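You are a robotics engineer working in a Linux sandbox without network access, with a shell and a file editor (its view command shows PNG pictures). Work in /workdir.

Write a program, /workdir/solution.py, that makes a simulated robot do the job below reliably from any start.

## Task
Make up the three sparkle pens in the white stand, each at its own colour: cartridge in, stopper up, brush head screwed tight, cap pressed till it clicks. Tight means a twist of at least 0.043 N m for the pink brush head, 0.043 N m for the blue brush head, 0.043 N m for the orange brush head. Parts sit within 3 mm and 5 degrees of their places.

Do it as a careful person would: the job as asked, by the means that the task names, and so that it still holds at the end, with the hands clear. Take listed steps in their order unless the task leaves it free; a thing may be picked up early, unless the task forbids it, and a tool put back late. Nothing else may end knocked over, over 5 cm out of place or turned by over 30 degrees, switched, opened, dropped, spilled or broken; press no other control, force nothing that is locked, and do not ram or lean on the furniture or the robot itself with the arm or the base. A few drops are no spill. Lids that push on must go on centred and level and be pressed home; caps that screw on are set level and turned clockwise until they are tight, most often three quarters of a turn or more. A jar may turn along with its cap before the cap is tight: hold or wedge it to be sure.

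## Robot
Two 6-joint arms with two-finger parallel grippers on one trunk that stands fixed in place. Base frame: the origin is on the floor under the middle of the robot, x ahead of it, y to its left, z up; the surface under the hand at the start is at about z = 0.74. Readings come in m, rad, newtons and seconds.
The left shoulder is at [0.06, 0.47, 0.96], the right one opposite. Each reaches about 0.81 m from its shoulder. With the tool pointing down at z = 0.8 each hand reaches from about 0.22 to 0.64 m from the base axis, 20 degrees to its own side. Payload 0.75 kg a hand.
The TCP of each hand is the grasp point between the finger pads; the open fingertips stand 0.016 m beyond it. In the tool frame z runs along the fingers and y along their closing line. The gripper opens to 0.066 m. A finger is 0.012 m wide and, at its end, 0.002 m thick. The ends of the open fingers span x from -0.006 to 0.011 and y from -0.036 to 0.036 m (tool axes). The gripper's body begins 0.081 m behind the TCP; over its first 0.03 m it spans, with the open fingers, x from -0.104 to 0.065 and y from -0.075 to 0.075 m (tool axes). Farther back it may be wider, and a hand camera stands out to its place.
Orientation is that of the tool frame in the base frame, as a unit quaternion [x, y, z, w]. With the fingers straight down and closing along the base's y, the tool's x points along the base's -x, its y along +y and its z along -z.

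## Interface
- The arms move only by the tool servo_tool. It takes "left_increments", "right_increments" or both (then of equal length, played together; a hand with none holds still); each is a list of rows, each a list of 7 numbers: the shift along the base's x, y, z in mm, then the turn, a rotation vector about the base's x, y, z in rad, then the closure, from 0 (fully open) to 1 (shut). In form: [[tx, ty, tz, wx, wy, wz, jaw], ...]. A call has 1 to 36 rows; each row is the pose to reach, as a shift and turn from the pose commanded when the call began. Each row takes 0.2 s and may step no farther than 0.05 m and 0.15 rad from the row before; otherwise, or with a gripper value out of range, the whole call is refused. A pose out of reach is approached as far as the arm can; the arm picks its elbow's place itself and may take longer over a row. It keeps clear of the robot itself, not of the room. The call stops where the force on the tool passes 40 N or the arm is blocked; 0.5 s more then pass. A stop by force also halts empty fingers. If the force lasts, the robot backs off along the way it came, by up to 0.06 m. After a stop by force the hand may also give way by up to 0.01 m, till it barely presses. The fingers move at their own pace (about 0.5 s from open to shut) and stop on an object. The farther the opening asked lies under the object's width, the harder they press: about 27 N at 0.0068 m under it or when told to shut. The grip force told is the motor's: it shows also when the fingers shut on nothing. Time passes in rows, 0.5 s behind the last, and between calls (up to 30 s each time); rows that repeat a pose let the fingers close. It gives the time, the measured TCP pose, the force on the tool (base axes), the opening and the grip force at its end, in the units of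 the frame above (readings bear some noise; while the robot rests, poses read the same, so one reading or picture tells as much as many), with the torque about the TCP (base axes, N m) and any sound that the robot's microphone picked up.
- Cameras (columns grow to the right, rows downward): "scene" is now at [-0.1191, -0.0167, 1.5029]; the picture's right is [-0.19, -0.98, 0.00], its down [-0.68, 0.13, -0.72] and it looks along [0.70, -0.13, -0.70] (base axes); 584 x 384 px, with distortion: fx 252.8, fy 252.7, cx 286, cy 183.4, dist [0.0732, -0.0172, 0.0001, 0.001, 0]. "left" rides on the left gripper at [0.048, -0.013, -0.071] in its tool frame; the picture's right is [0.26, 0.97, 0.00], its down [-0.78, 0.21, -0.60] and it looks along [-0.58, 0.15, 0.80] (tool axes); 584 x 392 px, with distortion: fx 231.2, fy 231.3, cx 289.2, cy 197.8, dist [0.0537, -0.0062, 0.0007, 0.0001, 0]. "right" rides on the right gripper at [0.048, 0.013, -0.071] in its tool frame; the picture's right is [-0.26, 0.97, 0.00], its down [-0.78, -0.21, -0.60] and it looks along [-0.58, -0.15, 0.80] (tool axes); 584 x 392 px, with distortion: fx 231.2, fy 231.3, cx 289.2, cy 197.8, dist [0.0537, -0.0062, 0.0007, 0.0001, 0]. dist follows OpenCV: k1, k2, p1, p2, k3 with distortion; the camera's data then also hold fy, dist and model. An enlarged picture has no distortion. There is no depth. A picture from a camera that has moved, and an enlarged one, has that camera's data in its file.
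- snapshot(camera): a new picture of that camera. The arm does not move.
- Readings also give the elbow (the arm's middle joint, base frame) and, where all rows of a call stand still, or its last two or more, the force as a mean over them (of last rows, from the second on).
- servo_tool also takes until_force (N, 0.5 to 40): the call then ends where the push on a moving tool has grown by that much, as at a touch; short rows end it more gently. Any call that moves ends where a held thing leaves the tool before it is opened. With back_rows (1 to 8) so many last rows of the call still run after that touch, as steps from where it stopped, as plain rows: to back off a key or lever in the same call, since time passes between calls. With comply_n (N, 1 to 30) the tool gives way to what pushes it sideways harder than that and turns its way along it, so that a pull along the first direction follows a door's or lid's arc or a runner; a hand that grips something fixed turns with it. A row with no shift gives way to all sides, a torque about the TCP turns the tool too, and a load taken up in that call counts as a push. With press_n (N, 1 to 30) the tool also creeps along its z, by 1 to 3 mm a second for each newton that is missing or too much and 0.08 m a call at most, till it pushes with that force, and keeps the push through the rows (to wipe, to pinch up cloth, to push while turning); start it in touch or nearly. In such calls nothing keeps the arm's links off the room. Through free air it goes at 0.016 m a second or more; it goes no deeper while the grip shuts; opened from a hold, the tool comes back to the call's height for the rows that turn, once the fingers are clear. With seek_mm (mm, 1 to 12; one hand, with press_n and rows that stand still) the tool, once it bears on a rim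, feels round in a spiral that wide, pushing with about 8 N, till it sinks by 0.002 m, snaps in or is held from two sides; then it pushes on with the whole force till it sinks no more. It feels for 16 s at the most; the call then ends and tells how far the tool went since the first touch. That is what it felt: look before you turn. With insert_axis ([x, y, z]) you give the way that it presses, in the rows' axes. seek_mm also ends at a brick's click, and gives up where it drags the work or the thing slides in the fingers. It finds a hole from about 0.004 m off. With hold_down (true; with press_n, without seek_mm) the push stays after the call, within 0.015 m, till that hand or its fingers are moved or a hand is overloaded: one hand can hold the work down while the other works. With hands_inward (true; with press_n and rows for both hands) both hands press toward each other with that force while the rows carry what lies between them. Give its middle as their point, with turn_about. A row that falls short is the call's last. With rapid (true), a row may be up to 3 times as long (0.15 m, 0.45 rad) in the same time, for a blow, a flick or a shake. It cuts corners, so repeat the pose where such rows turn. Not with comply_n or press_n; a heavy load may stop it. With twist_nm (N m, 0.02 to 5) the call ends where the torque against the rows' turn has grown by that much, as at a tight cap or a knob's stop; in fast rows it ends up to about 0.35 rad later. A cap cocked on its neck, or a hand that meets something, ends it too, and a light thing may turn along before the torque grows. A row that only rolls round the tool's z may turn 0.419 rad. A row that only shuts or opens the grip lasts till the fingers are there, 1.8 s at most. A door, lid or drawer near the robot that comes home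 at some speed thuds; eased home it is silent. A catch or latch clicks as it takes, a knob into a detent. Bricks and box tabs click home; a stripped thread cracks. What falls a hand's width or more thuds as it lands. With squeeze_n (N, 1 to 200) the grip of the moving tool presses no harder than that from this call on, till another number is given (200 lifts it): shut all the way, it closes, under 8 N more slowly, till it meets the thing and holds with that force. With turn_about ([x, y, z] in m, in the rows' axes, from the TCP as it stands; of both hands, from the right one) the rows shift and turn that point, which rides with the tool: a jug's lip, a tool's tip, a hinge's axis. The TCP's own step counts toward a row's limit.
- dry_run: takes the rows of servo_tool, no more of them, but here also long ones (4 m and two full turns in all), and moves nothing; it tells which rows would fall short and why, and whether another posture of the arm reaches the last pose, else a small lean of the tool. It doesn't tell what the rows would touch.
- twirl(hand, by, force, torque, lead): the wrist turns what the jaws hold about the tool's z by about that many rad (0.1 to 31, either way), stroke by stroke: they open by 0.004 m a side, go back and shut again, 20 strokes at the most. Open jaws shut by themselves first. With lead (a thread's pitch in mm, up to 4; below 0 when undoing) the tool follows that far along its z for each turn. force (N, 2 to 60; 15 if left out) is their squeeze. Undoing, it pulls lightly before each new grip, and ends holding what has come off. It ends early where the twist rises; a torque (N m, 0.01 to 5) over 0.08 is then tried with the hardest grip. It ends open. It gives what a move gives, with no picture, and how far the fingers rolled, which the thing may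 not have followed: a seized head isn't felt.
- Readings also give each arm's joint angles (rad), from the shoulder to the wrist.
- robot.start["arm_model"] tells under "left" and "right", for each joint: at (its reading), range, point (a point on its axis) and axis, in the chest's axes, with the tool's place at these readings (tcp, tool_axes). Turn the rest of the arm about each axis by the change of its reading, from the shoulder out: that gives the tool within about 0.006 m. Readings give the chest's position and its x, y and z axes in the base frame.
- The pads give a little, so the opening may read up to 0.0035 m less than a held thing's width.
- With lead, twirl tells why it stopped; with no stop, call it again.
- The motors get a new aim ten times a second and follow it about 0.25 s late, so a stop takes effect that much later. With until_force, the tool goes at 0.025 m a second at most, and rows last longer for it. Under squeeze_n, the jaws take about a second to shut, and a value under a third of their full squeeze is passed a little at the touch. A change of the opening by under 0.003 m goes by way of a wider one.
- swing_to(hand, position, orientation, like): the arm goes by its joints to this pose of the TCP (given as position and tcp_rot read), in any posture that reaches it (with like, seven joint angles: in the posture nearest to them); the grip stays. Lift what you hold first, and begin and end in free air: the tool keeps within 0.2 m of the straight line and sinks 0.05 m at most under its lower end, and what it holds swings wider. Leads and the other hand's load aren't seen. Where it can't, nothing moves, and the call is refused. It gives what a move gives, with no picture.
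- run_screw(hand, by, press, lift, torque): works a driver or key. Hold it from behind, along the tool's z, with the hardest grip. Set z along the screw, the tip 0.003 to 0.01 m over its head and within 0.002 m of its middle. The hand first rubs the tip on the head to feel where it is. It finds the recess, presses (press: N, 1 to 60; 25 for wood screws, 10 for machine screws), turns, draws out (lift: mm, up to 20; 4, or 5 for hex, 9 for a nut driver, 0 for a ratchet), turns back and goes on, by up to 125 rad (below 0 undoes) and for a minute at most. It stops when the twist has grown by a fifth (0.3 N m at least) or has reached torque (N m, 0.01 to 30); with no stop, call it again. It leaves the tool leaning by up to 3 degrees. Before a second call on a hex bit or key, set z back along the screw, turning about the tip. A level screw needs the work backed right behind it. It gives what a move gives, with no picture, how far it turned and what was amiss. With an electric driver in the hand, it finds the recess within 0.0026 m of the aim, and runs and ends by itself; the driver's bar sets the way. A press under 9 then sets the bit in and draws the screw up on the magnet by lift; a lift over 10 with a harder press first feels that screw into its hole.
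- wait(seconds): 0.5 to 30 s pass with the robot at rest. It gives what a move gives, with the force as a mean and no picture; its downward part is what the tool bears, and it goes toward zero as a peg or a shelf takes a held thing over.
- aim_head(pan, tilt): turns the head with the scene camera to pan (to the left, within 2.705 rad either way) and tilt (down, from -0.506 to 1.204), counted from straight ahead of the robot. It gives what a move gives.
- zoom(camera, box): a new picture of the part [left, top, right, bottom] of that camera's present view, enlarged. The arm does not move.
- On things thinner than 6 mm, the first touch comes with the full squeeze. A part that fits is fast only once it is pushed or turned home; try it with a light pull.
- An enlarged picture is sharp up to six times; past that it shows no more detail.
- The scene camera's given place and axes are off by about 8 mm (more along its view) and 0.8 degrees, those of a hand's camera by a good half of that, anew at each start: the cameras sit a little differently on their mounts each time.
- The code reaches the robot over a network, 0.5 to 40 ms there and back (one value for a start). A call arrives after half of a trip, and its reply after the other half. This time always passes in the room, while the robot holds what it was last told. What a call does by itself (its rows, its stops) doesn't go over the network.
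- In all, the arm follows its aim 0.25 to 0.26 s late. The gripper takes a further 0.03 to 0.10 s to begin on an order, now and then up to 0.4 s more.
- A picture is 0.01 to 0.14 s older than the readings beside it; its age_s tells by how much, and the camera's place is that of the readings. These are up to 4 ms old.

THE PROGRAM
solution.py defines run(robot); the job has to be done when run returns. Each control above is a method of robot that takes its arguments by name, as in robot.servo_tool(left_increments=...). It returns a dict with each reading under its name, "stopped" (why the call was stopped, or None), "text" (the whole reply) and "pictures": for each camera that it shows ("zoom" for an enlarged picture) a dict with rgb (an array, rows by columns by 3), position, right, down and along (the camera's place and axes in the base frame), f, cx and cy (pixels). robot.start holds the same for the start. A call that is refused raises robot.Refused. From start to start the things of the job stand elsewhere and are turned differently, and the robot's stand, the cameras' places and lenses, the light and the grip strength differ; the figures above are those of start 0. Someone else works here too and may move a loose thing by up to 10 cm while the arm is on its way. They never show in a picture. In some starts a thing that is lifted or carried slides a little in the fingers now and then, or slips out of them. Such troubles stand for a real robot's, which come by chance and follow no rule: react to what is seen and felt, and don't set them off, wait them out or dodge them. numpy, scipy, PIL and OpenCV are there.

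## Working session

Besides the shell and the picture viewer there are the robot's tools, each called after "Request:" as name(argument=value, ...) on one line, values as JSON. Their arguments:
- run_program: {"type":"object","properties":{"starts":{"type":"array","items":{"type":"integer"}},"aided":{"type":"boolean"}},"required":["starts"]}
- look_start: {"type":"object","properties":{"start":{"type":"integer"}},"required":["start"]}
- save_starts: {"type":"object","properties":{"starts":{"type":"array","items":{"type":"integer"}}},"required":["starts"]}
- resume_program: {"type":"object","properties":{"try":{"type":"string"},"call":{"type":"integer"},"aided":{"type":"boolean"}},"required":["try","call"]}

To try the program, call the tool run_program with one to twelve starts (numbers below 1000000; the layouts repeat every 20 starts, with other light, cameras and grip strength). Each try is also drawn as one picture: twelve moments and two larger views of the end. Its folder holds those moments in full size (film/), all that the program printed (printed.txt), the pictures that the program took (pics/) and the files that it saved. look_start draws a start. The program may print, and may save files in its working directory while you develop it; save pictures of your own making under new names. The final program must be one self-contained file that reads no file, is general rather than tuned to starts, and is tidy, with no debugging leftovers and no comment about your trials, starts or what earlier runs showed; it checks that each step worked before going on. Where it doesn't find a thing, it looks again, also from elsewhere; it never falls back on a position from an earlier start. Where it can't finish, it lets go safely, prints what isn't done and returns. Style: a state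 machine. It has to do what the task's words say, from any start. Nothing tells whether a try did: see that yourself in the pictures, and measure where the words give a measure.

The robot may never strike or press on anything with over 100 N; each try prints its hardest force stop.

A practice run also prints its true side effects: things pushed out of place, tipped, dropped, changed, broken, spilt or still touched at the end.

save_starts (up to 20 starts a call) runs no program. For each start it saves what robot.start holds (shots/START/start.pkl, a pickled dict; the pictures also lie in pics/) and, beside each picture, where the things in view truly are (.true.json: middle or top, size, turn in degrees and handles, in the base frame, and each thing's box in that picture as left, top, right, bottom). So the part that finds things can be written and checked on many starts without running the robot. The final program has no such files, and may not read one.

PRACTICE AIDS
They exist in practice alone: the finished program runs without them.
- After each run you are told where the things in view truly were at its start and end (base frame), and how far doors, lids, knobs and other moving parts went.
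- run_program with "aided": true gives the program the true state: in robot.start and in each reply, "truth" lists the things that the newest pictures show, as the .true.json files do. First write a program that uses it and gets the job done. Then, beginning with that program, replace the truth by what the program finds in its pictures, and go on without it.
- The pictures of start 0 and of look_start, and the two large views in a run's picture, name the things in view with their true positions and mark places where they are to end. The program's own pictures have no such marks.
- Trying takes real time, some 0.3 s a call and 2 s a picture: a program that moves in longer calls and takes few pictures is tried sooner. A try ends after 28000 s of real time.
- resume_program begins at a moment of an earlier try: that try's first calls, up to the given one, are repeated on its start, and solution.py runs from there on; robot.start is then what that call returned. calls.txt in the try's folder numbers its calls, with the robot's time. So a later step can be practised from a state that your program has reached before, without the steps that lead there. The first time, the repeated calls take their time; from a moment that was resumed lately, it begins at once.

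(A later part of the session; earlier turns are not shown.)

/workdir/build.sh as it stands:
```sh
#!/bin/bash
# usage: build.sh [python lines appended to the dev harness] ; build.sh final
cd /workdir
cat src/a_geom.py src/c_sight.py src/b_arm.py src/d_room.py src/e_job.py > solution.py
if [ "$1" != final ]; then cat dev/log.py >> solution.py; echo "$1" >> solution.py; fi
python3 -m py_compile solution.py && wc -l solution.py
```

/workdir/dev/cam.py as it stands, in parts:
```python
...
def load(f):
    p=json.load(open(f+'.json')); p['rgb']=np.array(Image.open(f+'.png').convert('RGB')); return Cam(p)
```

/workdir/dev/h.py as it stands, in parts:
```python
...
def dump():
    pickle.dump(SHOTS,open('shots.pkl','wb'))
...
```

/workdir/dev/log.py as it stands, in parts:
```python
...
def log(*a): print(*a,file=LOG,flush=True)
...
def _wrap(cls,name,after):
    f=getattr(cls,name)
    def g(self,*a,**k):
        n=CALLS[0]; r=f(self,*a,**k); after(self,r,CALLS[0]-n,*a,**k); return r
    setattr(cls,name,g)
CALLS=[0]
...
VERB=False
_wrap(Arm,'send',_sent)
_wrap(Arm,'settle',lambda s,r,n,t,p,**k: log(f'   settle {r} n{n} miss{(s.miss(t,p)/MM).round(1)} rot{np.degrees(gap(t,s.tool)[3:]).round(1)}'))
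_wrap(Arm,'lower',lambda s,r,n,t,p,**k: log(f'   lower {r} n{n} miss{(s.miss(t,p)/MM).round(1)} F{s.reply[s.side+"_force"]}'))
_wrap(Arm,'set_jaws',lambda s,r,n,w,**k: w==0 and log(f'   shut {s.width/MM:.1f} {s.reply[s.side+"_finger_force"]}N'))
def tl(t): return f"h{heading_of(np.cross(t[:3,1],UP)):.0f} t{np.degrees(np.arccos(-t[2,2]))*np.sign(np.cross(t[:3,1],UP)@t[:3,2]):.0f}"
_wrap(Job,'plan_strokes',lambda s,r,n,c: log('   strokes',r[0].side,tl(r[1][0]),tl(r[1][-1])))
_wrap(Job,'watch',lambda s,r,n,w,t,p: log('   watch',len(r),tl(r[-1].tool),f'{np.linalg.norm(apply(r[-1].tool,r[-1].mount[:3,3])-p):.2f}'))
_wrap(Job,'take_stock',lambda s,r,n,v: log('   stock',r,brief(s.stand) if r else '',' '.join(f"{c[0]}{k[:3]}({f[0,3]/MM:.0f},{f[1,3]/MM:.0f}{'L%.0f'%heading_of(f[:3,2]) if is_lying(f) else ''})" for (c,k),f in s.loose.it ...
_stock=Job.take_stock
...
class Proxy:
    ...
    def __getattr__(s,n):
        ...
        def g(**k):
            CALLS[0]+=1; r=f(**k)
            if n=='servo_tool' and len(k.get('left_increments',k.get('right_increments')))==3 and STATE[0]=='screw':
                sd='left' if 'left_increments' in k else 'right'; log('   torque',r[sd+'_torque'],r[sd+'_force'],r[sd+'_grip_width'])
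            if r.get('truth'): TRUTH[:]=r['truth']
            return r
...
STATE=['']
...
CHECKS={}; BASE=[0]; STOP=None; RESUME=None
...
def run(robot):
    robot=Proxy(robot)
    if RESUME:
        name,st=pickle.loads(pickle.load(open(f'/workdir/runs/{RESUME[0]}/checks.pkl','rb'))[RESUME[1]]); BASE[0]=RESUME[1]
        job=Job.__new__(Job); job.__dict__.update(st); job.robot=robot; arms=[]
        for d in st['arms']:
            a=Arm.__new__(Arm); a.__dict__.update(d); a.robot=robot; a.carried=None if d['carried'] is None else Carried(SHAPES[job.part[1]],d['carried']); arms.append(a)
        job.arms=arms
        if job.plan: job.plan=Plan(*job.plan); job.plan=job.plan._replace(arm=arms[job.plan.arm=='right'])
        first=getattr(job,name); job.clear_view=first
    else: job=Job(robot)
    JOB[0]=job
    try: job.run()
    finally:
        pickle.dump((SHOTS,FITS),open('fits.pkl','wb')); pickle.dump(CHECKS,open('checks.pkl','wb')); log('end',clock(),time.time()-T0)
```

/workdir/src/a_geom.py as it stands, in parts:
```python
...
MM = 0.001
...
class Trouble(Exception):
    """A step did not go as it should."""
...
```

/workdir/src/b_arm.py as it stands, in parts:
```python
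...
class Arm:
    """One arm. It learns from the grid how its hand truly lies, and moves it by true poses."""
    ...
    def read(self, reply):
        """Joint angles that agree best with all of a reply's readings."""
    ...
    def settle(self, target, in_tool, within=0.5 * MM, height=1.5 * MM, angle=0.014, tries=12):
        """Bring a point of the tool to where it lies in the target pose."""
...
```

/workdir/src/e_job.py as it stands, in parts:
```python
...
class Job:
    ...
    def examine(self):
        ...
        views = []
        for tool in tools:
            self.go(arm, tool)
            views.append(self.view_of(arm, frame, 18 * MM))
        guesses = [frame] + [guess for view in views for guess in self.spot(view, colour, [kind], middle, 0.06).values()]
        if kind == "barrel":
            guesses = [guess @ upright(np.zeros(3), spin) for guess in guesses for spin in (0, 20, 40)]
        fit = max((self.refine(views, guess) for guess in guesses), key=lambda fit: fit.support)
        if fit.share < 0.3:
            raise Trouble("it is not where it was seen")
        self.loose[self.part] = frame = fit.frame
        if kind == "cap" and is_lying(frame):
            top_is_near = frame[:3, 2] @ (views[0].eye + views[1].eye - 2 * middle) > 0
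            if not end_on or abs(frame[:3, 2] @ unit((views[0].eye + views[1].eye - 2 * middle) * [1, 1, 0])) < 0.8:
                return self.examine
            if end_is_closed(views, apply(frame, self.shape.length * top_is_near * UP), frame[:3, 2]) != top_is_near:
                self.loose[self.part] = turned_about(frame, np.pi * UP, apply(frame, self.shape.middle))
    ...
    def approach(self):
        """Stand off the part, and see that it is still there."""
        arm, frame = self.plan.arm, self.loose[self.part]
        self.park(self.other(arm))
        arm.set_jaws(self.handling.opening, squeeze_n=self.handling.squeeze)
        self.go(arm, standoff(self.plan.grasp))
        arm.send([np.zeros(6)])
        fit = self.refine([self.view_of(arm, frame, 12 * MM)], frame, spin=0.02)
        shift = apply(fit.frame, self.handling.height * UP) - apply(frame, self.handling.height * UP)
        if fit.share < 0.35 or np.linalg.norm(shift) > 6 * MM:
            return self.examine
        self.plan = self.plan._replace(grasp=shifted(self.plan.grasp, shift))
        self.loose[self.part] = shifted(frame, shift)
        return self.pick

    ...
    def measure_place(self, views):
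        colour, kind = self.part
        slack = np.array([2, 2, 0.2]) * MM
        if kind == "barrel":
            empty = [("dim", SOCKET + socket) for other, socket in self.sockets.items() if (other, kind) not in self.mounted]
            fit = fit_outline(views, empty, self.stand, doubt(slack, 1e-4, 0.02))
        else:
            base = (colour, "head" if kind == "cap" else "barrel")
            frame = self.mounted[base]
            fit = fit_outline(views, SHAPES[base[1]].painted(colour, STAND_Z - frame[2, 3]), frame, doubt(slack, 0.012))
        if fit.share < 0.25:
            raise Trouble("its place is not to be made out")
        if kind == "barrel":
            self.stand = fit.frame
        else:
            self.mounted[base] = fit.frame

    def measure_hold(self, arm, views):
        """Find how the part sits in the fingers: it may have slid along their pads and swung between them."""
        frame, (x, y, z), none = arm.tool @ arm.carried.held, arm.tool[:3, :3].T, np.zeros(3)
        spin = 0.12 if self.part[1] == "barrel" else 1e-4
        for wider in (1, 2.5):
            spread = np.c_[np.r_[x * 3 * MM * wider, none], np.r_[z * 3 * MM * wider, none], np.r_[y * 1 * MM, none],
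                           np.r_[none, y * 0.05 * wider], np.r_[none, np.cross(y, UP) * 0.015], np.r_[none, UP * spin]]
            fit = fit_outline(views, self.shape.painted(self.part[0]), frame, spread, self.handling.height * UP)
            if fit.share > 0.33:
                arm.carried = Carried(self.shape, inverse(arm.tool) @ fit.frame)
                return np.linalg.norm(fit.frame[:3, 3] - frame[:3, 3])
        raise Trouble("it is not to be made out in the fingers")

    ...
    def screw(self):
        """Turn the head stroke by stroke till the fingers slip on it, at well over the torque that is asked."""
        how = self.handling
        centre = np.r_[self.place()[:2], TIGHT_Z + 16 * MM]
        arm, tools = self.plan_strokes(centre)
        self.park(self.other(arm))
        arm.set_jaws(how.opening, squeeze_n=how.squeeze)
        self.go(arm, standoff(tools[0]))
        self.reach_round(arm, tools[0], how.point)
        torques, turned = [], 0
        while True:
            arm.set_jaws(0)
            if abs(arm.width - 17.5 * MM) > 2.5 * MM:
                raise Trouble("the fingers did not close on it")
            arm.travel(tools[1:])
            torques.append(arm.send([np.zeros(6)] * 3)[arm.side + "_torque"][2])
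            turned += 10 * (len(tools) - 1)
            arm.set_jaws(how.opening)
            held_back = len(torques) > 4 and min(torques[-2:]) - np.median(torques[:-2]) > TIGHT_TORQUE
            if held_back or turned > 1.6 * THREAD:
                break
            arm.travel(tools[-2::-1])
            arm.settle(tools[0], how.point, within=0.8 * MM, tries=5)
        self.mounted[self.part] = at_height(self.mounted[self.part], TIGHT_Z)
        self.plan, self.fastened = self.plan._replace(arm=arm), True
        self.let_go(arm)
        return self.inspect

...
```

View /workdir/v/a.png

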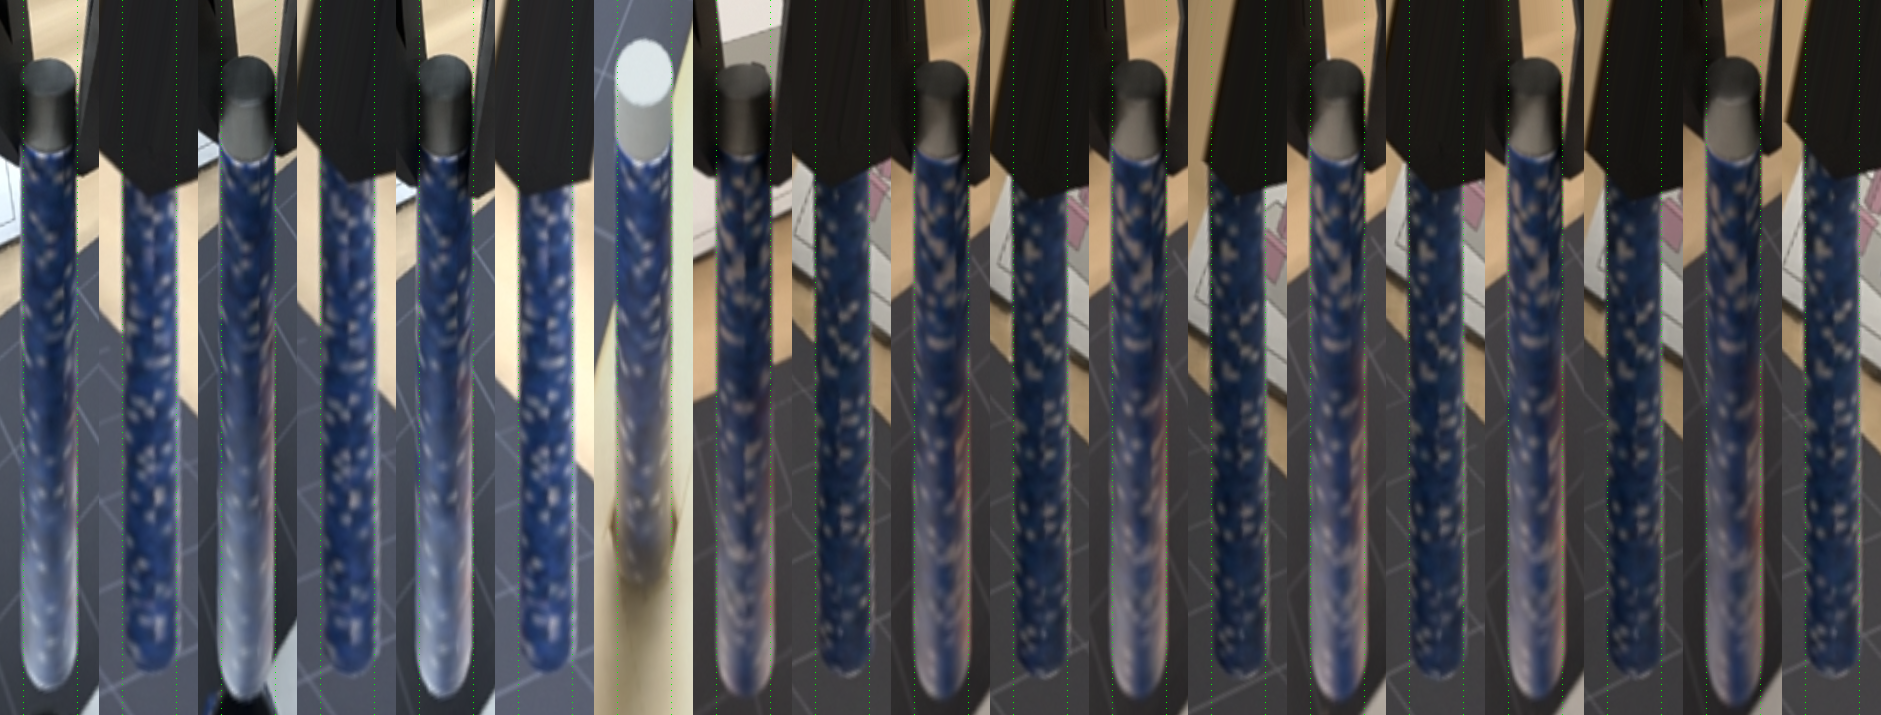

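```bash
cd /workdir && sed -n 54,88p runs/025_start1/log.txt | cut -c1-130; echo ...; sed -n 329,380p runs/025_start1/log.txt | cut -c1-100 | grep -v shut; echo ...; sed -n 386,418p runs/025_start1/log.txt | grep -v "stock\|pano"| cut -c1-130 | head -20; sed -n 428,537p runs/025_start1/log.txt | grep -v "stock\|pano\|shut"| cut -c1-130 | awk '/screw/{s=1} /inspect/{s=0} !(s&&/settle/)'; grep -n "the part is not" -B8 runs/025_start1/log.txt | cut -c1-130
```

```text
[170 t=209 r=197] align ('blue', 'barrel')
   watch 2 h46 t29 0.34
   settle True n4 miss[-0.2  0.   1.8] rot[-0.   0.1 -0.2]
   fit#11 measure_place [447.6 132.1 782.2] ax[0. 0.] h1.2 d[0.1 0.  0.1] share 0.70 len 124
   fit#12 measure_hold [447.8 131.9 806.4] ax[-0.6  0.3] h-57.1 d[-1.1  0.1  1.3] share 0.68 len 172
[180 t=224 r=212] insert ('blue', 'barrel')
   settle True n3 miss[-0.2 -0.2  1.2] rot[-0.  -0.3  0. ]
   lower True n3 miss[-0.1  1.3 -0.5] F[1.1, -1.8, 2.3]
   settle True n4 miss[-0.1 -0.1  0.6] rot[-0.6 -0.4 -0.1]
   lower False n6 miss[ -2.    1.8 -11.1] F[4.6, -3.2, 4.0]
[197 t=239 r=227] align ('blue', 'barrel')
   watch 2 h46 t29 0.34
   settle True n2 miss[0.1 0.  0.6] rot[ 0.5  0.5 -0.2]
   fit#13 measure_place [447.4 132.1 782.2] ax[0. 0.] h1.2 d[-0.3  0.   0. ] share 0.70 len 120
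   fit#14 measure_hold [449.4 131.1 806. ] ax[-1.   1.2] h-57.8 d[ 0.6 -0.9  0.1] share 0.69 len 173
[204 t=242 r=233] insert ('blue', 'barrel')
   settle True n4 miss[-0.3  0.5 -0.2] rot[ 0.3  0.1 -0.5]
   lower True n4 miss[0.5 0.4 0.2] F[1.0, -0.4, 3.0]
   settle True n3 miss[-0.  -0.3  0.8] rot[-0.4 -0.5  0.3]
   lower False n6 miss[ -2.1   1.9 -11.1] F[4.0, -1.7, 4.5]
[222 t=258 r=248] align ('blue', 'barrel')
   watch 2 h46 t30 0.34
   settle True n2 miss[-0.6 -0.  -0.1] rot[ 0.2  0.3 -0.4]
   fit#15 measure_place [447.2 132.1 782.2] ax[0. 0.] h1.3 d[-0.2  0.1  0. ] share 0.72 len 120
   fit#16 measure_hold [450.1 131.  807. ] ax[-1.   1.1] h-59.5 d[ 0.6 -0.8  0.1] share 0.70 len 169
[229 t=261 r=254] insert ('blue', 'barrel')
   settle True n3 miss[ 0.  -0.3 -0.2] rot[-0.5 -0.1  0.1]
   lower True n3 miss[ 0.6  0.1 -0.5] F[0.8, -0.9, 1.8]
   settle True n2 miss[-0.1 -0.1  0.6] rot[-0.5 -0.2  0.3]
   lower True n10 miss[ 0.4  1.  -0.4] F[3.4, -3.3, 2.1]
   lower True n2 miss[ 1.3 -0.6  0.7] F[-3.0, 0.8, 4.3]
[251 t=281 r=277] inspect ('blue', 'barrel')
   watch 2 h45 t30 0.32
   fit#17 inspect [447.1 132.3 758.1] ax[0.1 0.2] h-58.8 d[-0.   0.2  0.1] share 0.86 len 195
[255 t=281 r=281] survey ('blue', 'barrel')
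...
[893 t=1099 r=1010] insert ('pink', 'head')
   settle True n2 miss[0.1 0.3 0.6] rot[-0.2 -0.   0.1]
   lower True n3 miss[0.7 0.7 0.7] F[3.1, 4.0, -0.3]
   settle True n5 miss[-0.2  0.2  0.4] rot[ 0.1  0.6 -0.1]
   lower False n6 miss[-0.8  1.1 -4.2] F[-0.1, -1.3, 2.7]
[911 t=1116 r=1029] inspect ('pink', 'head')
   watch 2 h-60 t30 0.27
   fit#66 inspect [446.5 182.4 844.9] ax[ 0.  -0.1] h-28.7 d[ 0.5 -1.1 -0.1] share 0.58 len 120
[915 t=1116 r=1034] screw ('pink', 'head')
   strokes left h10 t20 h-80 t20
   torque [-0.04, 0.0, -0.06] [-4.8, 4.6, -0.1] 0.0346
   settle True n0 miss[ 0.4 -0.2 -2.1] rot[ 0.2  0.3 -0.2]
   torque [0.04, 0.09, -0.02] [-0.1, -1.5, 2.4] 0.0346
   torque [0.05, 0.05, -0.03] [0.2, -0.5, 2.3] 0.0346
   torque [0.03, 0.08, -0.04] [0.9, -0.7, 1.8] 0.0346
   lower True n4 miss[-0.1  0.2  0.5] F[0.7, -0.7, 2.7]
   settle True n0 miss[-0.1  0.2  0.5] rot[0.3 0.3 0.2]
   torque [-0.03, -0.19, 0.06] [-3.5, 2.0, -0.6] 0.0174
   settle True n3 miss[-0.3  0.5  1.3] rot[-0.5 -0.4  0.2]
   torque [0.09, -0.29, 0.03] [-3.7, 3.4, -0.4] 0.0171
   settle True n4 miss[-0.2 -0.4  0.3] rot[-0.7 -0.7 -0.1]
   torque [-0.02, -0.25, 0.07] [-3.7, 3.1, -0.7] 0.0172
   settle True n4 miss[ 0.2  0.  -0.1] rot[0.8 0.1 0. ]
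   torque [-0.01, -0.24, 0.08] [-3.7, 2.5, 0.1] 0.0172
   settle False n5 miss[-0.4  0.6  0.1] rot[-0.6 -0.6 -0.1]
   torque [-0.01, -0.07, 0.1] [-5.3, 2.6, 0.3] 0.0171
   settle True n3 miss[ 0.1 -0.1 -0.1] rot[-0.5 -0.1  0.3]
   torque [0.04, -0.31, 0.08] [-3.0, 3.0, -0.2] 0.0172
   settle False n5 miss[ 1.1 -1.4  1.1] rot[-0.3 -0.4  0.1]
   torque [0.07, -0.24, 0.08] [-4.4, 2.1, 0.2] 0.0173
   settle False n5 miss[ 0.3 -0.6  0.2] rot[-0.7 -0.5 -0.1]
   torque [0.06, -0.29, 0.06] [-3.4, 2.0, 0.6] 0.0175
   settle True n4 miss[ 0.3 -0.7  0.2] rot[ 0.4  0.  -0.4]
   torque [0.0, -0.19, 0.11] [-3.3, 2.8, 0.7] 0.0176
   settle False n5 miss[-0.2  0.3  0.4] rot[-0.7 -0.4  0. ]
   torque [0.06, -0.24, 0.14] [-4.8, 2.7, 0.8] 0.0174
   settle True n4 miss[-0.1 -0.2  0.2] rot[-0.4 -0.6 -0. ]
   torque [0.08, -0.16, 0.13] [-4.0, 3.0, -0.4] 0.0174
[1023 t=1314 r=1238] inspect ('pink', 'head')
   watch 2 h45 t41 0.23
   fit#67 inspect [446.2 182.3 839.7] ax[0.1 0.3] h-28.7 d[ 0.2 -1.3 -0.3] share 0.51 len 101
...
[1042 t=1340 r=1264] approach ('orange', 'head')
   fit#68 refine [ 588.1 -103.8  740. ] ax[-0. -0.] h-0.0 d[-0.2  3.  -0. ] share 0.09 len 9
[1048 t=1354 r=1273] examine ('orange', 'head')
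   fit#69 refine [ 589.6 -107.4  740. ] ax[ 0. -0.] h0.0 d[ 1.4 -0.6  0. ] share 0.05 len 10
   fit#70 refine [ 592.7 -102.5  748.9] ax[56.6 -9.2] h-9.2 d[ 0.1 -0.8 -0.4] share 0.63 len 130
   fit#71 refine [ 592.7 -102.5  748.9] ax[56.5 -9.2] h-9.3 d[-0.1 -1.6 -0.4] share 0.63 len 130
[1055 t=1364 r=1281] choose_grasp ('orange', 'head')
   plan 23.4 right h171 t-30 -> h141 t-30 aside=True
[1055 t=1364 r=1290] approach ('orange', 'head')
   fit#72 refine [ 592.2 -102.7  749.3] ax[56.5 -9.5] h-9.5 d[-0.4 -0.3  0.4] share 0.91 len 97
[1060 t=1381 r=1299] pick ('orange', 'head')
   settle True n3 miss[-0.3  0.5  1.7] rot[ 0.1  0.1 -0.3]
   lower True n4 miss[ 0.7  1.1 -0.3] F[-6.5, -6.4, 3.8]
   settle True n2 miss[-0.3 -0.4  0. ] rot[ 0.3 -0.1 -0.3]
   shut 17.2 16.7N
[1075 t=1397 r=1311] put_aside ('orange', 'head')
   settle True n3 miss[1.1 0.6 2.4] rot[ 0.7 -0.5  0.1]
   lower False n7 miss[-1.3 -0.5 -3.4] F[-1.1, -1.2, 10.0]
[1088 t=1414 r=1331] examine ('orange', 'head')
   fit#73 refine [ 435.1 -161.7  760.9] ax[ 44.9 -35.5] h-38.3 d[ 0.1  0.5 -0.4] share 0.53 len 110
[1149 t=1488 r=1407] screw ('orange', 'head')
   strokes left h10 t20 h-80 t20
   torque [0.06, 0.09, -0.01] [3.7, -4.5, 1.2] 0.0336
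   torque [0.05, 0.14, -0.01] [1.3, -1.8, 2.3] 0.0336
   torque [0.05, 0.08, -0.02] [0.0, 0.9, 1.4] 0.0336
   torque [0.04, 0.02, -0.04] [0.1, -0.8, 3.3] 0.0336
   lower True n5 miss[ 0.1 -0.1  1.2] F[0.3, 0.6, 1.5]
   torque [-0.09, -0.08, 0.11] [-5.0, 2.7, -0.4] 0.0175
   torque [0.04, -0.18, 0.09] [-5.8, 4.1, -0.1] 0.0174
   torque [0.0, -0.23, 0.07] [-5.2, 5.6, 0.5] 0.0172
   torque [-0.02, -0.25, 0.05] [-4.3, 4.4, -0.7] 0.0172
   torque [0.01, -0.26, 0.06] [-4.8, 4.1, -0.9] 0.0174
   torque [0.0, -0.08, 0.06] [-4.9, 3.5, 1.3] 0.0179
   torque [0.09, -0.14, 0.07] [-2.2, 2.5, 0.2] 0.0178
   torque [0.09, 0.01, -0.08] [6.5, -8.1, -1.2] 0.0335
   torque [-0.01, -0.07, 0.1] [-5.6, 3.9, 1.8] 0.0176
   torque [0.05, -0.26, 0.06] [-5.2, 4.2, 0.6] 0.0176
   torque [0.11, -0.12, 0.07] [-2.8, 3.1, 0.8] 0.0175
   torque [0.15, -0.07, 0.14] [-3.6, 4.0, -1.6] 0.0176
   torque [0.05, -0.2, 0.2] [-5.2, 3.6, 0.3] 0.0175
[1263 t=1702 r=1610] inspect ('orange', 'head')
   watch 2 h45 t29 0.27
   fit#78 inspect [448.2  82.3 839.8] ax[ 0.  -0.1] h16.1 d[-0.  -0.4 -0.2] share 0.53 len 103
[1269 t=1710 r=1619] survey ('orange', 'head')
[1280 t=1722 r=1634] choose_grasp ('pink', 'cap')
   plan 28.7 left h-60 t25 -> h-29 t25 aside=False
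[1280 t=1722 r=1635] approach ('pink', 'cap')
   fit#79 refine [ 384.7 -100.4  752. ] ax[ 0.  -0.1] h0.0 d[-0.4  0.2  0. ] share 0.87 len 81
[1287 t=1737 r=1644] pick ('pink', 'cap')
   settle True n1 miss[ 0.3  1.1 -0.2] rot[-0.3  0.3 -0.3]
   lower True n3 miss[ 0.5 -2.4  1.6] F[-5.6, 9.2, 2.8]
   settle True n1 miss[-0.3 -0.3  0.6] rot[-0.3  0.3 -0.2]
[1298 t=1749 r=1653] align ('pink', 'cap')
   watch 2 h75 t42 0.28
   settle True n5 miss[ 0.6 -0.2 -0.3] rot[-0.   0.2  0.2]
   fit#80 measure_place [447.3 182.4 839.6] ax[-0.1  0.1] h-28.7 d[ 1.1  0.1 -0. ] share 0.37 len 71
   fit#81 measure_hold [445.2 182.3 914.8] ax[ 1.  -0.4] h31.0 d[-1.  -0.8  1.9] share 0.54 len 107
[1309 t=1765 r=1672] insert ('pink', 'cap')
   settle False n6 miss[0.3 1.  2.4] rot[-0.3 -0.2  0.4]
   lower True n6 miss[-0.9 -0.7  0.4] F[1.0, -0.4, 2.0]
   settle True n9 miss[ 0.1  0.3 -0.6] rot[-0.3 -0.3 -0.2]
   lower True n8 miss[0.3 0.3 0. ] F[0.8, -0.4, 2.3]
   lower True n1 miss[0.2 0.5 0.4] F[1.3, -0.6, 1.2]
[1339 t=1790 r=1695] press ('pink', 'cap')
   !! left ['heard: snap']
[1348 t=1798 r=1703] inspect ('pink', 'cap')
   watch 2 h75 t42 0.29
   fit#82 inspect [447.1 181.9 860. ] ax[0.2 0.1] h30.5 d[-0.1 -0.6  0. ] share 0.65 len 126
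[1352 t=1798 r=1707] survey ('pink', 'cap')
[1363 t=1810 r=1718] choose_grasp ('orange', 'cap')
   plan 29.5 left h-60 t25 -> h-44 t25 aside=False
[1363 t=1810 r=1720] approach ('orange', 'cap')
   fit#83 refine [325.  -61.7 752. ] ax[-0.1  0.2] h0.0 d[-0.2 -0.2 -0. ] share 0.85 len 78
[1369 t=1823 r=1727] pick ('orange', 'cap')
   settle True n1 miss[-0.  -0.4  0.7] rot[-0.1 -0.  -0. ]
   lower True n4 miss[0.8 0.1 1. ] F[-0.3, -1.6, 2.3]
   settle False n6 miss[ 1.  -2.9  3.9] rot[-0.8 -0.3  0.1]
[1386 t=1840 r=1738] align ('orange', 'cap')
   watch 2 h61 t41 0.28
   settle True n1 miss[-0.4  0.5 -2.8] rot[ 0.  -0.1 -0. ]
   fit#84 measure_place [448.1  82.2 839.8] ax[ 0.1 -0. ] h16.1 d[-0. -0. -0.] share 0.53 len 101
   fit#85 measure_hold [450.2  79.5 921.3] ax[-1.3  1.8] h16.3 d[ 0.8 -2.5  5.8] share 0.52 len 92
   watch 2 h61 t41 0.28
   settle True n1 miss[ 0.5 -1.3 -1.4] rot[-0.4 -0.1  0.3]
   fit#86 measure_place [448.1  82.3 839.7] ax[0.1 0.1] h16.1 d[-0.   0.1 -0.1] share 0.46 len 88
   fit#87 measure_hold [448.8  83.5 914.3] ax[-0.  0.] h15.9 d[ 0.1 -0.4  0.1] share 0.51 len 101
[1399 t=1853 r=1753] insert ('orange', 'cap')
   settle True n4 miss[0.5 0.2 3.1] rot[-0.5 -0.5  0.3]
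   lower True n6 miss[ 1.8 -1.3  2.7] F[-5.2, 6.0, 0.2]
   settle True n1 miss[0.2 0.  0.4] rot[-0.5 -0.6  0.1]
   lower True n8 miss[-0.4 -0.5  0.6] F[0.1, -0.4, 2.4]
   lower True n2 miss[-0.4  0.6  0.7] F[0.6, 0.3, 2.4]
[1420 t=1871 r=1768] press ('orange', 'cap')
   !! left ['heard: snap']
[1426 t=1877 r=1774] inspect ('orange', 'cap')
   watch 2 h61 t41 0.29
   fit#88 inspect [447.9  82.5 859.8] ax[ 0.1 -0.3] h16.0 d[-0.2  0.1 -0.2] share 0.62 len 118
[1430 t=1877 r=1778] survey ('orange', 'cap')
end 1888.3 1783.259182214737
276-[763 t=939 r=837] align ('blue', 'cartridge')
277-   watch 2 h60 t29 0.33
278-   settle True n3 miss[0.5 1.4 1.7] rot[-0.1 -0.3 -0. ]
279-   fit#56 measure_place [446.6 132.4 758.1] ax[0.5 0.1] h-58.8 d[ 0.1  0.  -0. ] share 0.74 len 119
280-   fit#57 measure_hold [446.  132.9 870.3] ax[ 0.6 -0.9] h1.2 d[-2.   1.9 -0.5] share 0.28 len 74
281-   fit#58 measure_hold [446.1 132.7 870.1] ax[ 0.1 -0.5] h1.2 d[-1.9  1.7 -0.6] share 0.28 len 74
282-   EXC Trouble('it is not to be made out in the fingers')
283-[772 t=951 r=853] recover ('blue', 'cartridge')
284:   EXC Trouble('the part is not in the fingers')
```

```bash
cd /workdir && grep "stock" runs/025_start1/log.txt | sed 's/.*ohea/ohea/' | cut -c1-24 | uniq -c; python3 - <<'EOF'
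s=open('src/e_job.py').read()
s=s.replace('''        if fit.share < 0.25:
            raise Trouble("its place''','''        if fit.share < 0.33:
            raise Trouble("its place''')
s=s.replace("if fit.share > 0.33:","if fit.share > 0.4:").replace("if fit.share < 0.3:","if fit.share < 0.35:").replace("if fit.share < 0.35 or np","if fit.share < 0.38 or np")
s=s.replace('''        if fit.share < 0.25:
            del self''','''        if fit.share < 0.36:
            del self''')
s=s.replace("arm.settle(tools[0], how.point, within=0.8 * MM, tries=5)","arm.settle(tools[0], how.point, within=1.3 * MM, height=2 * MM, angle=0.03, tries=5)")
open('src/e_job.py','w').write(s)
s=open('dev/log.py').read()
s=s.replace("_wrap(Arm,'send',_sent)",'''_wrap(Arm,'send',_sent)
SENDS=[]; _send=Arm.send
def send(self,steps,**k):
    import sys; d=dict(side=self.side,q=self.q,load=self.load.copy(),steps=np.array(steps),jaw=self.jaw,state=STATE[0],call=CALLS[0]+BASE[0]+1,who=[sys._getframe(i).f_code.co_name for i in (1,2)],carried=bool(self.carried),errors=self.errors)
    if d['who'][0]=='nudge': L=sys._getframe(1).f_locals; d['shift']=L['shift']; d['point']=L['in_tool']; d['spin']=L['spin']
    try: return _send(self,steps,**k)
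    finally: d.update(q2=self.q,reply={k:x for k,x in self.reply.items() if k.startswith(self.side) or k=='clock'}); SENDS.append(d)
Arm.send=send''')
s=s.replace("pickle.dump(CHECKS,","pickle.dump((SENDS,robot.start.get('arm_model'),robot.start.get('chest position')),open('sends.pkl','wb')); pickle.dump(CHECKS,")
s=s.replace("==3 and STATE[0]=='screw':","==3 and STATE[0]=='screw' and k.get('left_increments',k.get('right_increments'))[0][6]==1:")
open('dev/log.py','w').write(s)
EOF
./build.sh ''
```

```text
      1 ohea(589,-107) 1249
      1 ohea(588,-107) 1302
      1 ohea(588,-107) 1284
      1 ohea(588,-107) 1286
      1 ohea(588,-107) 1289
      1 ohea(588,-107) 1278
      1 ohea(588,-107) 1275
      1 ohea(588,-107) 1276
      1 ohea(588,-107) 1277
      1 ohea(588,-107) 1276
      1 ohea(588,-107) 1272
      1 ohea(588,-107) 1275
      1 ohea(588,-107) 1265
      1 ohea(588,-107) 1264
      2    stock True [447.3 132
1658 solution.py
```

Request:
run_program(starts=[6,15,18])

```text
start 6: the program ran to its end; ended at 2314 s after 1887 calls; force stops 1, the hardest at 40 N; side effects: none; picture: runs/026_start6/film.png
truly, at the start (base frame, m): pink pen barrel middle [0.47, 0.28, 0.797], turned -90.0 degrees; pink ink cartridge middle [0.34, 0.225, 0.793], turned -90.0 degrees; blue pen barrel middle [0.47, 0.225, 0.797], turned -76.0 degrees; blue ink cartridge middle [0.34, 0.335, 0.793], turned -90.0 degrees; orange pen barrel middle [0.47, 0.335, 0.797], turned -110.0 degrees; orange ink cartridge middle [0.34, 0.28, 0.793], turned -90.0 degrees; pink brush head middle [0.512, -0.261, 0.776], turned 164.0 degrees; pink brush cap middle [0.388, -0.158, 0.77], turned -50.0 degrees; blue brush head middle [0.431, -0.098, 0.776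], turned 26.0 degrees; blue brush cap middle [0.351, -0.317, 0.748], turned -179.0 degrees; orange brush head middle [0.55, -0.159, 0.776], turned 91.0 degrees; orange brush cap middle [0.331, -0.118, 0.77], turned -42.0 degrees; pen stand middle [0.44, 0.07, 0.767], turned -90.0 degrees; black project board middle [0.4, 0.07, 0.756], turned -90.0 degrees; address label middle [0.526, 0.51, 0.815], turned -90.0 degrees; label feeder middle [0.566, 0.51, 0.777], turned -90.0 degrees
truly, at the end (base frame, m): pink pen barrel middle [0.375, 0.037, 0.797], turned -147.0 degrees; pink ink cartridge middle [0.34, 0.225, 0.793], turned -90.0 degrees; blue pen barrel middle [0.44, 0.07, 0.803], turned -150.0 degrees; orange pen barrel middle [0.44, 0.02, 0.803], turned -150.0 degrees; pink brush head middle [0.512, -0.261, 0.776], turned 164.0 degrees; pink brush cap middle [0.388, -0.158, 0.77], turned -50.0 degrees; blue brush head middle [0.44, 0.07, 0.864], turned 167.0 degrees; blue brush cap middle [0.44, 0.07, 0.878], turned -64.0 degrees; orange brush head middle [0.44, 0.02, 0.864], turned -28.0 degrees; orange brush cap middle [0.44, 0.02, 0.878], turned 2.0 degrees; red mailer right inner wall middle [0.36, 0.572, 0.741], turned to 0.0 degrees (shut 90.0, open 0.0); address label middle [0.526, 0.51, 0.815], turned -90.0 degrees; red mailer right wall top middle [0.36, 0.604, 0.741], turned to 0.0 degrees (shut 90.0, open 0.0); red mailer right front ear middle [0.275, 0.645, 0.741], turned to -0.0 degrees (shut 90.0, open 0.0); red mailer right outer wall middle [0.36, 0.637, 0.741], turned to -0.0 degrees (shut 90.0, open 0.0); red mailer right back ear middle [0.445, 0.645, 0.741], turned to 0.0 degrees (shut 90.0, open 0.0)
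truly, parts that move: red mailer right inner wall turns from 90 (shut) to 0 (open) degrees: 0 at the start, 0 to 0 on the way, 0 at the end; red mailer right wall top turns from 90 (shut) to 0 (open) degrees: 0 at the start, 0 to 0 on the way, 0 at the end; red mailer right front ear turns from 90 (shut) to 0 (open) degrees: -0 at the start, -0 to -0 on the way, -0 at the end; red mailer right outer wall turns from 90 (shut) to 0 (open) degrees: -0 at the start, -0 to -0 on the way, -0 at the end; red mailer right back ear turns from 90 (shut) to 0 (open) degrees: 0 at the start, 0 to 0 on the way, 0 at the end
orange barrel: in place
blue barrel: it does not go in
blue barrel: in place
pink barrel: it does not go in
pink barrel: it does not go in
pink barrel: the left arm was stopped: stopped in row 6 (left hand): the arm was blocked (hand on the other arm); the commanded pose is now the measured one
pink barrel: it is not where it was seen
pink barrel: it is not where it was seen
pink barrel: it does not go in
pink barrel: the left arm was stopped: stopped in row 3 (left hand): the force on the tool passed its limit at 40 N (the readings are from after the stop); the commanded pose is now the measured one
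orange cartridge: in place
blue cartridge: in place
blue head: in place
orange head: the right arm was stopped: stopped in row 19 (right hand): the held thing left the tool; the commanded pose is now the measured one
orange head: in place
blue cap: in place
orange cap: in place
Not done: pink barrel, pink cartridge, pink head, pink cap

start 15: the program ran to its end; ended at 2591 s after 1895 calls; force stops 1, the hardest at 43 N; side effects: none; picture: runs/026_start15/film.png
truly, at the start (base frame, m): pink pen barrel middle [0.42, 0.13, 0.797], turned -90.0 degrees; pink ink cartridge middle [0.29, 0.075, 0.793], turned -90.0 degrees; blue pen barrel middle [0.42, 0.075, 0.797], turned -76.0 degrees; blue ink cartridge middle [0.29, 0.185, 0.793], turned -90.0 degrees; orange pen barrel middle [0.42, 0.185, 0.797], turned -110.0 degrees; orange ink cartridge middle [0.29, 0.13, 0.793], turned -90.0 degrees; pink brush head middle [0.441, -0.478, 0.749], turned 163.0 degrees; pink brush cap middle [0.324, -0.311, 0.77], turned -147.0 degrees; blue brush head middle [0.475, -0.256, 0.776], turned -115.0 degrees; blue brush cap middle [0.291, -0.383, 0.77], turned 165.0 degrees; orange brush head middle [0.462, -0.334, 0.776], turned 148.0 degrees; orange brush cap middle [0.322, -0.19, 0.77], turned 94.0 degrees; pen stand middle [0.39, -0.08, 0.767], turned -90.0 degrees; black project board middle [0.35, -0.08, 0.756], turned -90.0 degrees; sparkle pen leaflet middle [0.663, -0.049, 0.873], turned -92.0 degrees
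truly, at the end (base frame, m): pink pen barrel middle [0.39, -0.031, 0.803], turned -150.0 degrees; blue pen barrel middle [0.39, -0.081, 0.803], turned -150.0 degrees; orange pen barrel middle [0.39, -0.131, 0.803], turned -30.0 degrees; pink brush head middle [0.39, -0.031, 0.864], turned 102.0 degrees; pink brush cap middle [0.39, -0.031, 0.878], turned 91.0 degrees; blue brush head middle [0.39, -0.081, 0.864], turned 122.0 degrees; blue brush cap middle [0.39, -0.081, 0.878], turned 42.0 degrees; orange brush head middle [0.39, -0.131, 0.864], turned -62.0 degrees; orange brush cap middle [0.322, -0.19, 0.77], turned 94.0 degrees; red mailer middle [0.31, 0.61, 0.741], turned -90.0 degrees; red mailer right outer wall middle [0.31, 0.487, 0.741], turned to -0.0 degrees (shut 90.0, open 0.0); red mailer front wall middle [0.224, 0.61, 0.741], turned to 0.0 degrees (shut 90.0, open 0.0); red mailer right front ear middle [0.225, 0.495, 0.741], turned to -0.0 degrees (shut 90.0, open 0.0); red mailer right wall top middle [0.31, 0.454, 0.741], turned to 0.0 degrees (shut 90.0, open 0.0); red mailer back wall middle [0.396, 0.61, 0.741], turned to -0.0 degrees (shut 90.0, open 0.0); red mailer right back ear middle [0.395, 0.495, 0.741], turned to 0.0 degrees (shut 90.0, open 0.0)
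truly, parts that move: red mailer right outer wall turns from 90 (shut) to 0 (open) degrees: -0 at the start, -0 to -0 on the way, -0 at the end; red mailer front wall turns from 90 (shut) to 0 (open) degrees: 0 at the start, 0 to 0 on the way, 0 at the end; red mailer right front ear turns from 90 (shut) to 0 (open) degrees: -0 at the start, -0 to -0 on the way, -0 at the end; red mailer right inner wall turns from 90 (shut) to 0 (open) degrees: 0 at the start, 0 to 0 on the way, 0 at the end; red mailer right lid wing turns from 90 (shut) to 0 (open) degrees: 0 at the start, 0 to 0 on the way, 0 at the end; red mailer right wall top turns from 90 (shut) to 0 (open) degrees: 0 at the start, 0 to 0 on the way, 0 at the end; red mailer back wall turns from 90 (shut) to 0 (open) degrees: -0 at the start, -0 to -0 on the way, -0 at the end; red mailer right back ear turns from 90 (shut) to 0 (open) degrees: 0 at the start, 0 to 0 on the way, 0 at the end
orange barrel: in place
blue barrel: in place
pink barrel: it does not go in
pink barrel: in place
orange cartridge: in place
blue cartridge: in place
pink cartridge: in place
pink head: the right arm was stopped: stopped in row 1 (right hand): the force on the tool passed its limit at 43 N (the readings are from after the stop); the commanded pose is now the measured one
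pink head: in place
blue head: the right arm was stopped: stopped in row 19 (right hand): the held thing left the tool; the commanded pose is now the measured one
blue head: the right arm was stopped: stopped in row 19 (right hand): the held thing left the tool; the commanded pose is now the measured one
blue head: the right arm was stopped: stopped in row 19 (right hand): the held thing left the tool; the commanded pose is now the measured one
blue head: in place
orange head: the right arm was stopped: stopped in row 19 (right hand): the held thing left the tool; the commanded pose is now the measured one
orange head: the right arm was stopped: stopped in row 19 (right hand): the held thing left the tool; the commanded pose is now the measured one
orange head: the right arm was stopped: stopped in row 19 (right hand): the held thing left the tool; the commanded pose is now the measured one
orange head: the right arm was stopped: stopped in row 19 (right hand): the held thing left the tool; the commanded pose is now the measured one
orange head: the right arm was stopped: stopped in row 19 (right hand): the held thing left the tool; the commanded pose is now the measured one
orange head: the right arm was stopped: stopped in row 18 (right hand): the held thing left the tool; the commanded pose is now the measured one
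pink cap: in place
blue cap: in place
Not done: orange head, orange cap

start 18: the program ran to its end; ended at 1487 s after 1165 calls; force stops 0; side effects: pens head blue is still touched; picture: runs/026_start18/film.png
truly, at the start (base frame, m): pink pen barrel middle [0.47, 0.23, 0.797], turned -90.0 degrees; pink ink cartridge middle [0.34, 0.175, 0.793], turned -90.0 degrees; blue pen barrel middle [0.47, 0.175, 0.797], turned -76.0 degrees; blue ink cartridge middle [0.34, 0.285, 0.793], turned -90.0 degrees; orange pen barrel middle [0.47, 0.285, 0.797], turned -110.0 degrees; orange ink cartridge middle [0.34, 0.23, 0.793], turned -90.0 degrees; pink brush head middle [0.518, -0.229, 0.776], turned -174.0 degrees; pink brush cap middle [0.414, -0.17, 0.77], turned -127.0 degrees; blue brush head middle [0.455, -0.088, 0.776], turned -32.0 degrees; blue brush cap middle [0.42, -0.207, 0.77], turned 57.0 degrees; orange brush head middle [0.596, -0.158, 0.749], turned 91.0 degrees; orange brush cap middle [0.37, -0.13, 0.77], turned 38.0 degrees; pen stand middle [0.44, 0.02, 0.767], turned -90.0 degrees; black project board middle [0.4, 0.02, 0.756], turned -90.0 degrees; address label middle [0.526, 0.46, 0.815], turned -90.0 degrees
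truly, at the end (base frame, m): pink pen barrel middle [0.448, 0.07, 0.806], turned -90.0 degrees; blue pen barrel middle [0.448, 0.02, 0.806], turned -150.0 degrees; blue ink cartridge middle [0.45, 0.02, 0.816], turned 111.0 degrees; orange pen barrel middle [0.448, -0.03, 0.806], turned -90.0 degrees; orange ink cartridge middle [0.45, -0.03, 0.816], turned 33.0 degrees; pink brush head middle [0.46, 0.07, 0.866], turned 134.0 degrees; pink brush cap middle [0.414, -0.17, 0.77], turned -127.0 degrees; blue brush head middle [0.32, -0.133, 1.252], turned -63.0 degrees; blue brush cap middle [0.42, -0.207, 0.77], turned 57.0 degrees; orange brush head middle [0.596, -0.158, 0.749], turned 91.0 degrees; orange brush cap middle [0.37, -0.13, 0.77], turned 38.0 degrees; pen stand middle [0.441, 0.02, 0.771], turned -90.0 degrees; black project board middle [0.4, 0.02, 0.756], turned -90.0 degrees; address label middle [0.526, 0.46, 0.815], turned -90.0 degrees; sparkle pen leaflet middle [0.722, -0.006, 0.873], turned -93.0 degrees; label feeder middle [0.566, 0.46, 0.777], turned -90.0 degrees
truly, parts that move: red mailer right front ear turns from 90 (shut) to 0 (open) degrees: -0 at the start, -0 to -0 on the way, -0 at the end; red mailer right wall top turns from 90 (shut) to 0 (open) degrees: 0 at the start, 0 to 0 on the way, 0 at the end; red mailer right outer wall turns from 90 (shut) to 0 (open) degrees: -0 at the start, -0 to -0 on the way, -0 at the end; red mailer right inner wall turns from 90 (shut) to 0 (open) degrees: 0 at the start, 0 to 0 on the way, 0 at the end; red mailer front wall turns from 90 (shut) to 0 (open) degrees: 0 at the start, 0 to 0 on the way, 0 at the end; red mailer right back ear turns from 90 (shut) to 0 (open) degrees: 0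 at the start, 0 to 0 on the way, 0 at the end; red mailer right lid wing turns from 90 (shut) to 0 (open) degrees: 0 at the start, 0 to 0 on the way, 0 at the end
orange barrel: in place
blue barrel: in place
pink barrel: it does not go in
pink barrel: in place
orange cartridge: in place
blue cartridge: in place
pink cartridge: in place
pink head: the fingers did not close on it
pink head: it is not in its place
pink head: it is not where it was seen
pink head: it is not where it was seen
pink head: it is not where it was seen
pink head: it is not to be found
blue head: its place is not to be made out
blue head: the right hand has no clear way
blue head: the right hand has no clear way
blue head: the right hand has no clear way
blue head: the right hand has no clear way
blue head: the right hand has no clear way
blue head: the right hand has no clear way
blue head: the right hand has no clear way
blue head: the right hand has no clear way
blue head: the right hand has no clear way
blue head: the right hand has no clear way
blue head: the right hand has no clear way
blue head: the right hand has no clear way
blue head: the right hand has no clear way
blue head: the right hand has no clear way
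blue head: the right hand has no clear way
blue head: the right hand has no clear way
blue head: the right hand has no clear way
blue head: the right hand has no clear way
blue head: the right hand has no clear way
blue head: the right hand has no clear way
blue head: the right hand has no clear way
blue head: the right hand has no clear way
blue head: the right hand has no clear way
blue head: the right hand has no clear way
blue head: the right hand has no clear way
blue head: the right hand has no clear way
blue head: the right hand has no clear way
blue head: the right hand has no clear way
blue head: the right hand has no clear way
blue head: the right hand has no clear way
blue head: the right hand has no clear way
blue head: the right hand has no clear way
Not done: pink head, pink cap, blue head, blue cap, orange head, orange cap
```

```bash
cd /workdir; grep -v "stock\|pano" runs/026_start6/log.txt | cut -c1-125 | awk '/choose_grasp \(.blue., .barrel/{f=1} f' | head -64
```

```text
[204 t=223 r=190] choose_grasp ('blue', 'barrel')
   plan 28.0 left h17 t20 -> h-60 t20 aside=False
[204 t=223 r=191] approach ('blue', 'barrel')
   fit#14 refine [462.8 226.  752. ] ax[ 0.2 -0.1] h16.8 d[0.1 1.1 0. ] share 0.75 len 75
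[209 t=231 r=196] pick ('blue', 'barrel')
   settle True n3 miss[ 0.6 -0.2  0.4] rot[0.4 0.5 0.5]
   lower True n5 miss[-1.3 -0.4 -0. ] F[1.3, -0.9, 3.0]
   settle False n6 miss[ 1.4 -0.7  0.3] rot[-0.3 -0.6  0.3]
   shut 16.1 23.3N
[229 t=251 r=208] align ('blue', 'barrel')
   watch 2 h45 t29 0.34
   settle True n3 miss[ 0.7 -0.7  1.5] rot[-0.4 -0.1 -0. ]
   fit#15 measure_place [432.5  71.3 782.3] ax[0. 0.] h0.2 d[ 0.1 -0.1  0. ] share 0.85 len 134
   fit#16 measure_hold [433.   70.7 805.9] ax[-1.1 -0.6] h-60.4 d[ 1.1 -0.5  0.2] share 0.79 len 200
[238 t=266 r=221] insert ('blue', 'barrel')
   settle True n4 miss[0.6 0.4 0.3] rot[-0.1 -0.5  0.3]
   lower True n3 miss[-1.3 -0.5  0.4] F[1.0, -0.6, 3.0]
   settle True n9 miss[ 0.3 -0.1  0.5] rot[-0.3 -0.7 -0.1]
   lower False n6 miss[ -2.5   1.7 -10.8] F[4.0, -2.5, 4.5]
[261 t=286 r=237] align ('blue', 'barrel')
   watch 2 h45 t30 0.34
   settle True n2 miss[-0.5  0.3 -1.1] rot[ 0.1  0.4 -0.2]
   fit#17 measure_place [432.5  71.3 782.3] ax[0. 0.] h0.1 d[ 0.1 -0.  -0. ] share 0.89 len 142
   fit#18 measure_hold [433.1  69.9 807.8] ax[-0.4  0.3] h-59.6 d[-0.1 -0.5 -0.5] share 0.77 len 194
[268 t=288 r=241] insert ('blue', 'barrel')
   settle True n5 miss[-0.1 -0.3  0.3] rot[-0.4 -0.1 -0.5]
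   lower True n4 miss[-0.7 -0.2  0.2] F[1.2, -0.3, 1.4]
   settle True n2 miss[-0.3  0.2  0.6] rot[-0.  -0.2  0.3]
   lower False n7 miss[ -2.1   1.4 -10.1] F[6.2, -4.9, 3.3]
[287 t=305 r=255] align ('blue', 'barrel')
   watch 2 h45 t30 0.34
   settle True n2 miss[-0.4  0.4 -0.4] rot[0.5 0.4 0.4]
   fit#19 measure_place [432.5  71.3 782.3] ax[0. 0.] h0.2 d[-0.  0.  0.] share 0.89 len 141
   fit#20 measure_hold [433.6  70.  807.8] ax[-0.5  1. ] h-57.8 d[ 0.2 -0.2 -0.2] share 0.78 len 193
[294 t=307 r=260] insert ('blue', 'barrel')
   settle True n2 miss[ 0.  -0.1 -2.3] rot[-0.   0.1  0.1]
   lower True n4 miss[ 1.1 -0.6  0.9] F[-0.5, 1.5, 2.1]
   settle False n12 miss[-0.5 -0.   1. ] rot[-0.2 -0.3 -0.1]
   lower False n6 miss[-1.6  0.9 -9.1] F[1.4, 0.6, 0.9]
[319 t=328 r=276] align ('blue', 'barrel')
   watch 2 h45 t30 0.34
   settle True n2 miss[-0.3  0.6 -0.6] rot[ 0.1  0.4 -0.2]
   fit#21 measure_place [432.7  71.3 782.2] ax[0. 0.] h0.3 d[ 0.2 -0.  -0.1] share 0.84 len 133
   fit#22 measure_hold [431.5  70.9 808. ] ax[ 1.  -1.1] h-58.4 d[-1.6  1.3  0.1] share 0.79 len 199
[326 t=331 r=283] insert ('blue', 'barrel')
   settle True n4 miss[-0.6  0.3 -0.4] rot[0.2 0.2 0.2]
   lower True n4 miss[ 0.6 -1.8  1.2] F[-5.5, 5.5, 0.5]
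   settle True n6 miss[-0.2 -0.1  0.1] rot[-0.   0.  -0.4]
   lower False n7 miss[-1.7  1.  -8.2] F[-4.0, 4.4, 5.9]
   EXC Trouble('it does not go in')
[348 t=350 r=300] recover ('blue', 'barrel')
   settle False n4 miss[-1.5 -0.3  0.8] rot[-0.6 -0.1 -0.6]
   lower False n12 miss[-0.7  1.1 -0.8] F[2.9, -6.1, 5.2]
[370 t=375 r=321] survey ('blue', 'barrel')
[379 t=387 r=330] examine ('blue', 'barrel')
   fit#23 refine [332.5   8.2 752. ] ax[0.1 0.6] h-44.1 d[-0.2 -2.2  0. ] share 0.65 len 162
   fit#24 refine [331.9   7.5 752. ] ax[0.2 0.6] h-37.8 d[-0.9 -2.9  0. ] share 0.62 len 156
   fit#25 refine [332.9   8.6 752. ] ax[0.1 0.4] h10.2 d[ 0.1 -1.8  0. ] share 0.71 len 178
   fit#26 refine [332.9   8.6 752. ] ax[0.  0.4] h10.3 d[4.7 3.3 0. ] share 0.71 len 178
   fit#27 refine [332.4   8.  752. ] ax[0.1 0.5] h17.5 d[4.2 2.7 0. ] share 0.65 len 160
   fit#28 refine [331.9   7.4 752. ] ax[0.2 0.5] h22.4 d[3.7 2.1 0. ] share 0.62 len 156
   fit#29 refine [332.9   8.7 752. ] ax[-0.   0.3] h10.3 d[-0.1 -1.1  0. ] share 0.71 len 178
   fit#30 refine [332.6   8.3 752. ] ax[0.1 0.5] h16.1 d[-0.4 -1.6  0. ] share 0.65 len 162
   fit#31 refine [332.4   8.1 752. ] ax[0.1 0.5] h17.9 d[-0.6 -1.8  0. ] share 0.64 len 160
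```

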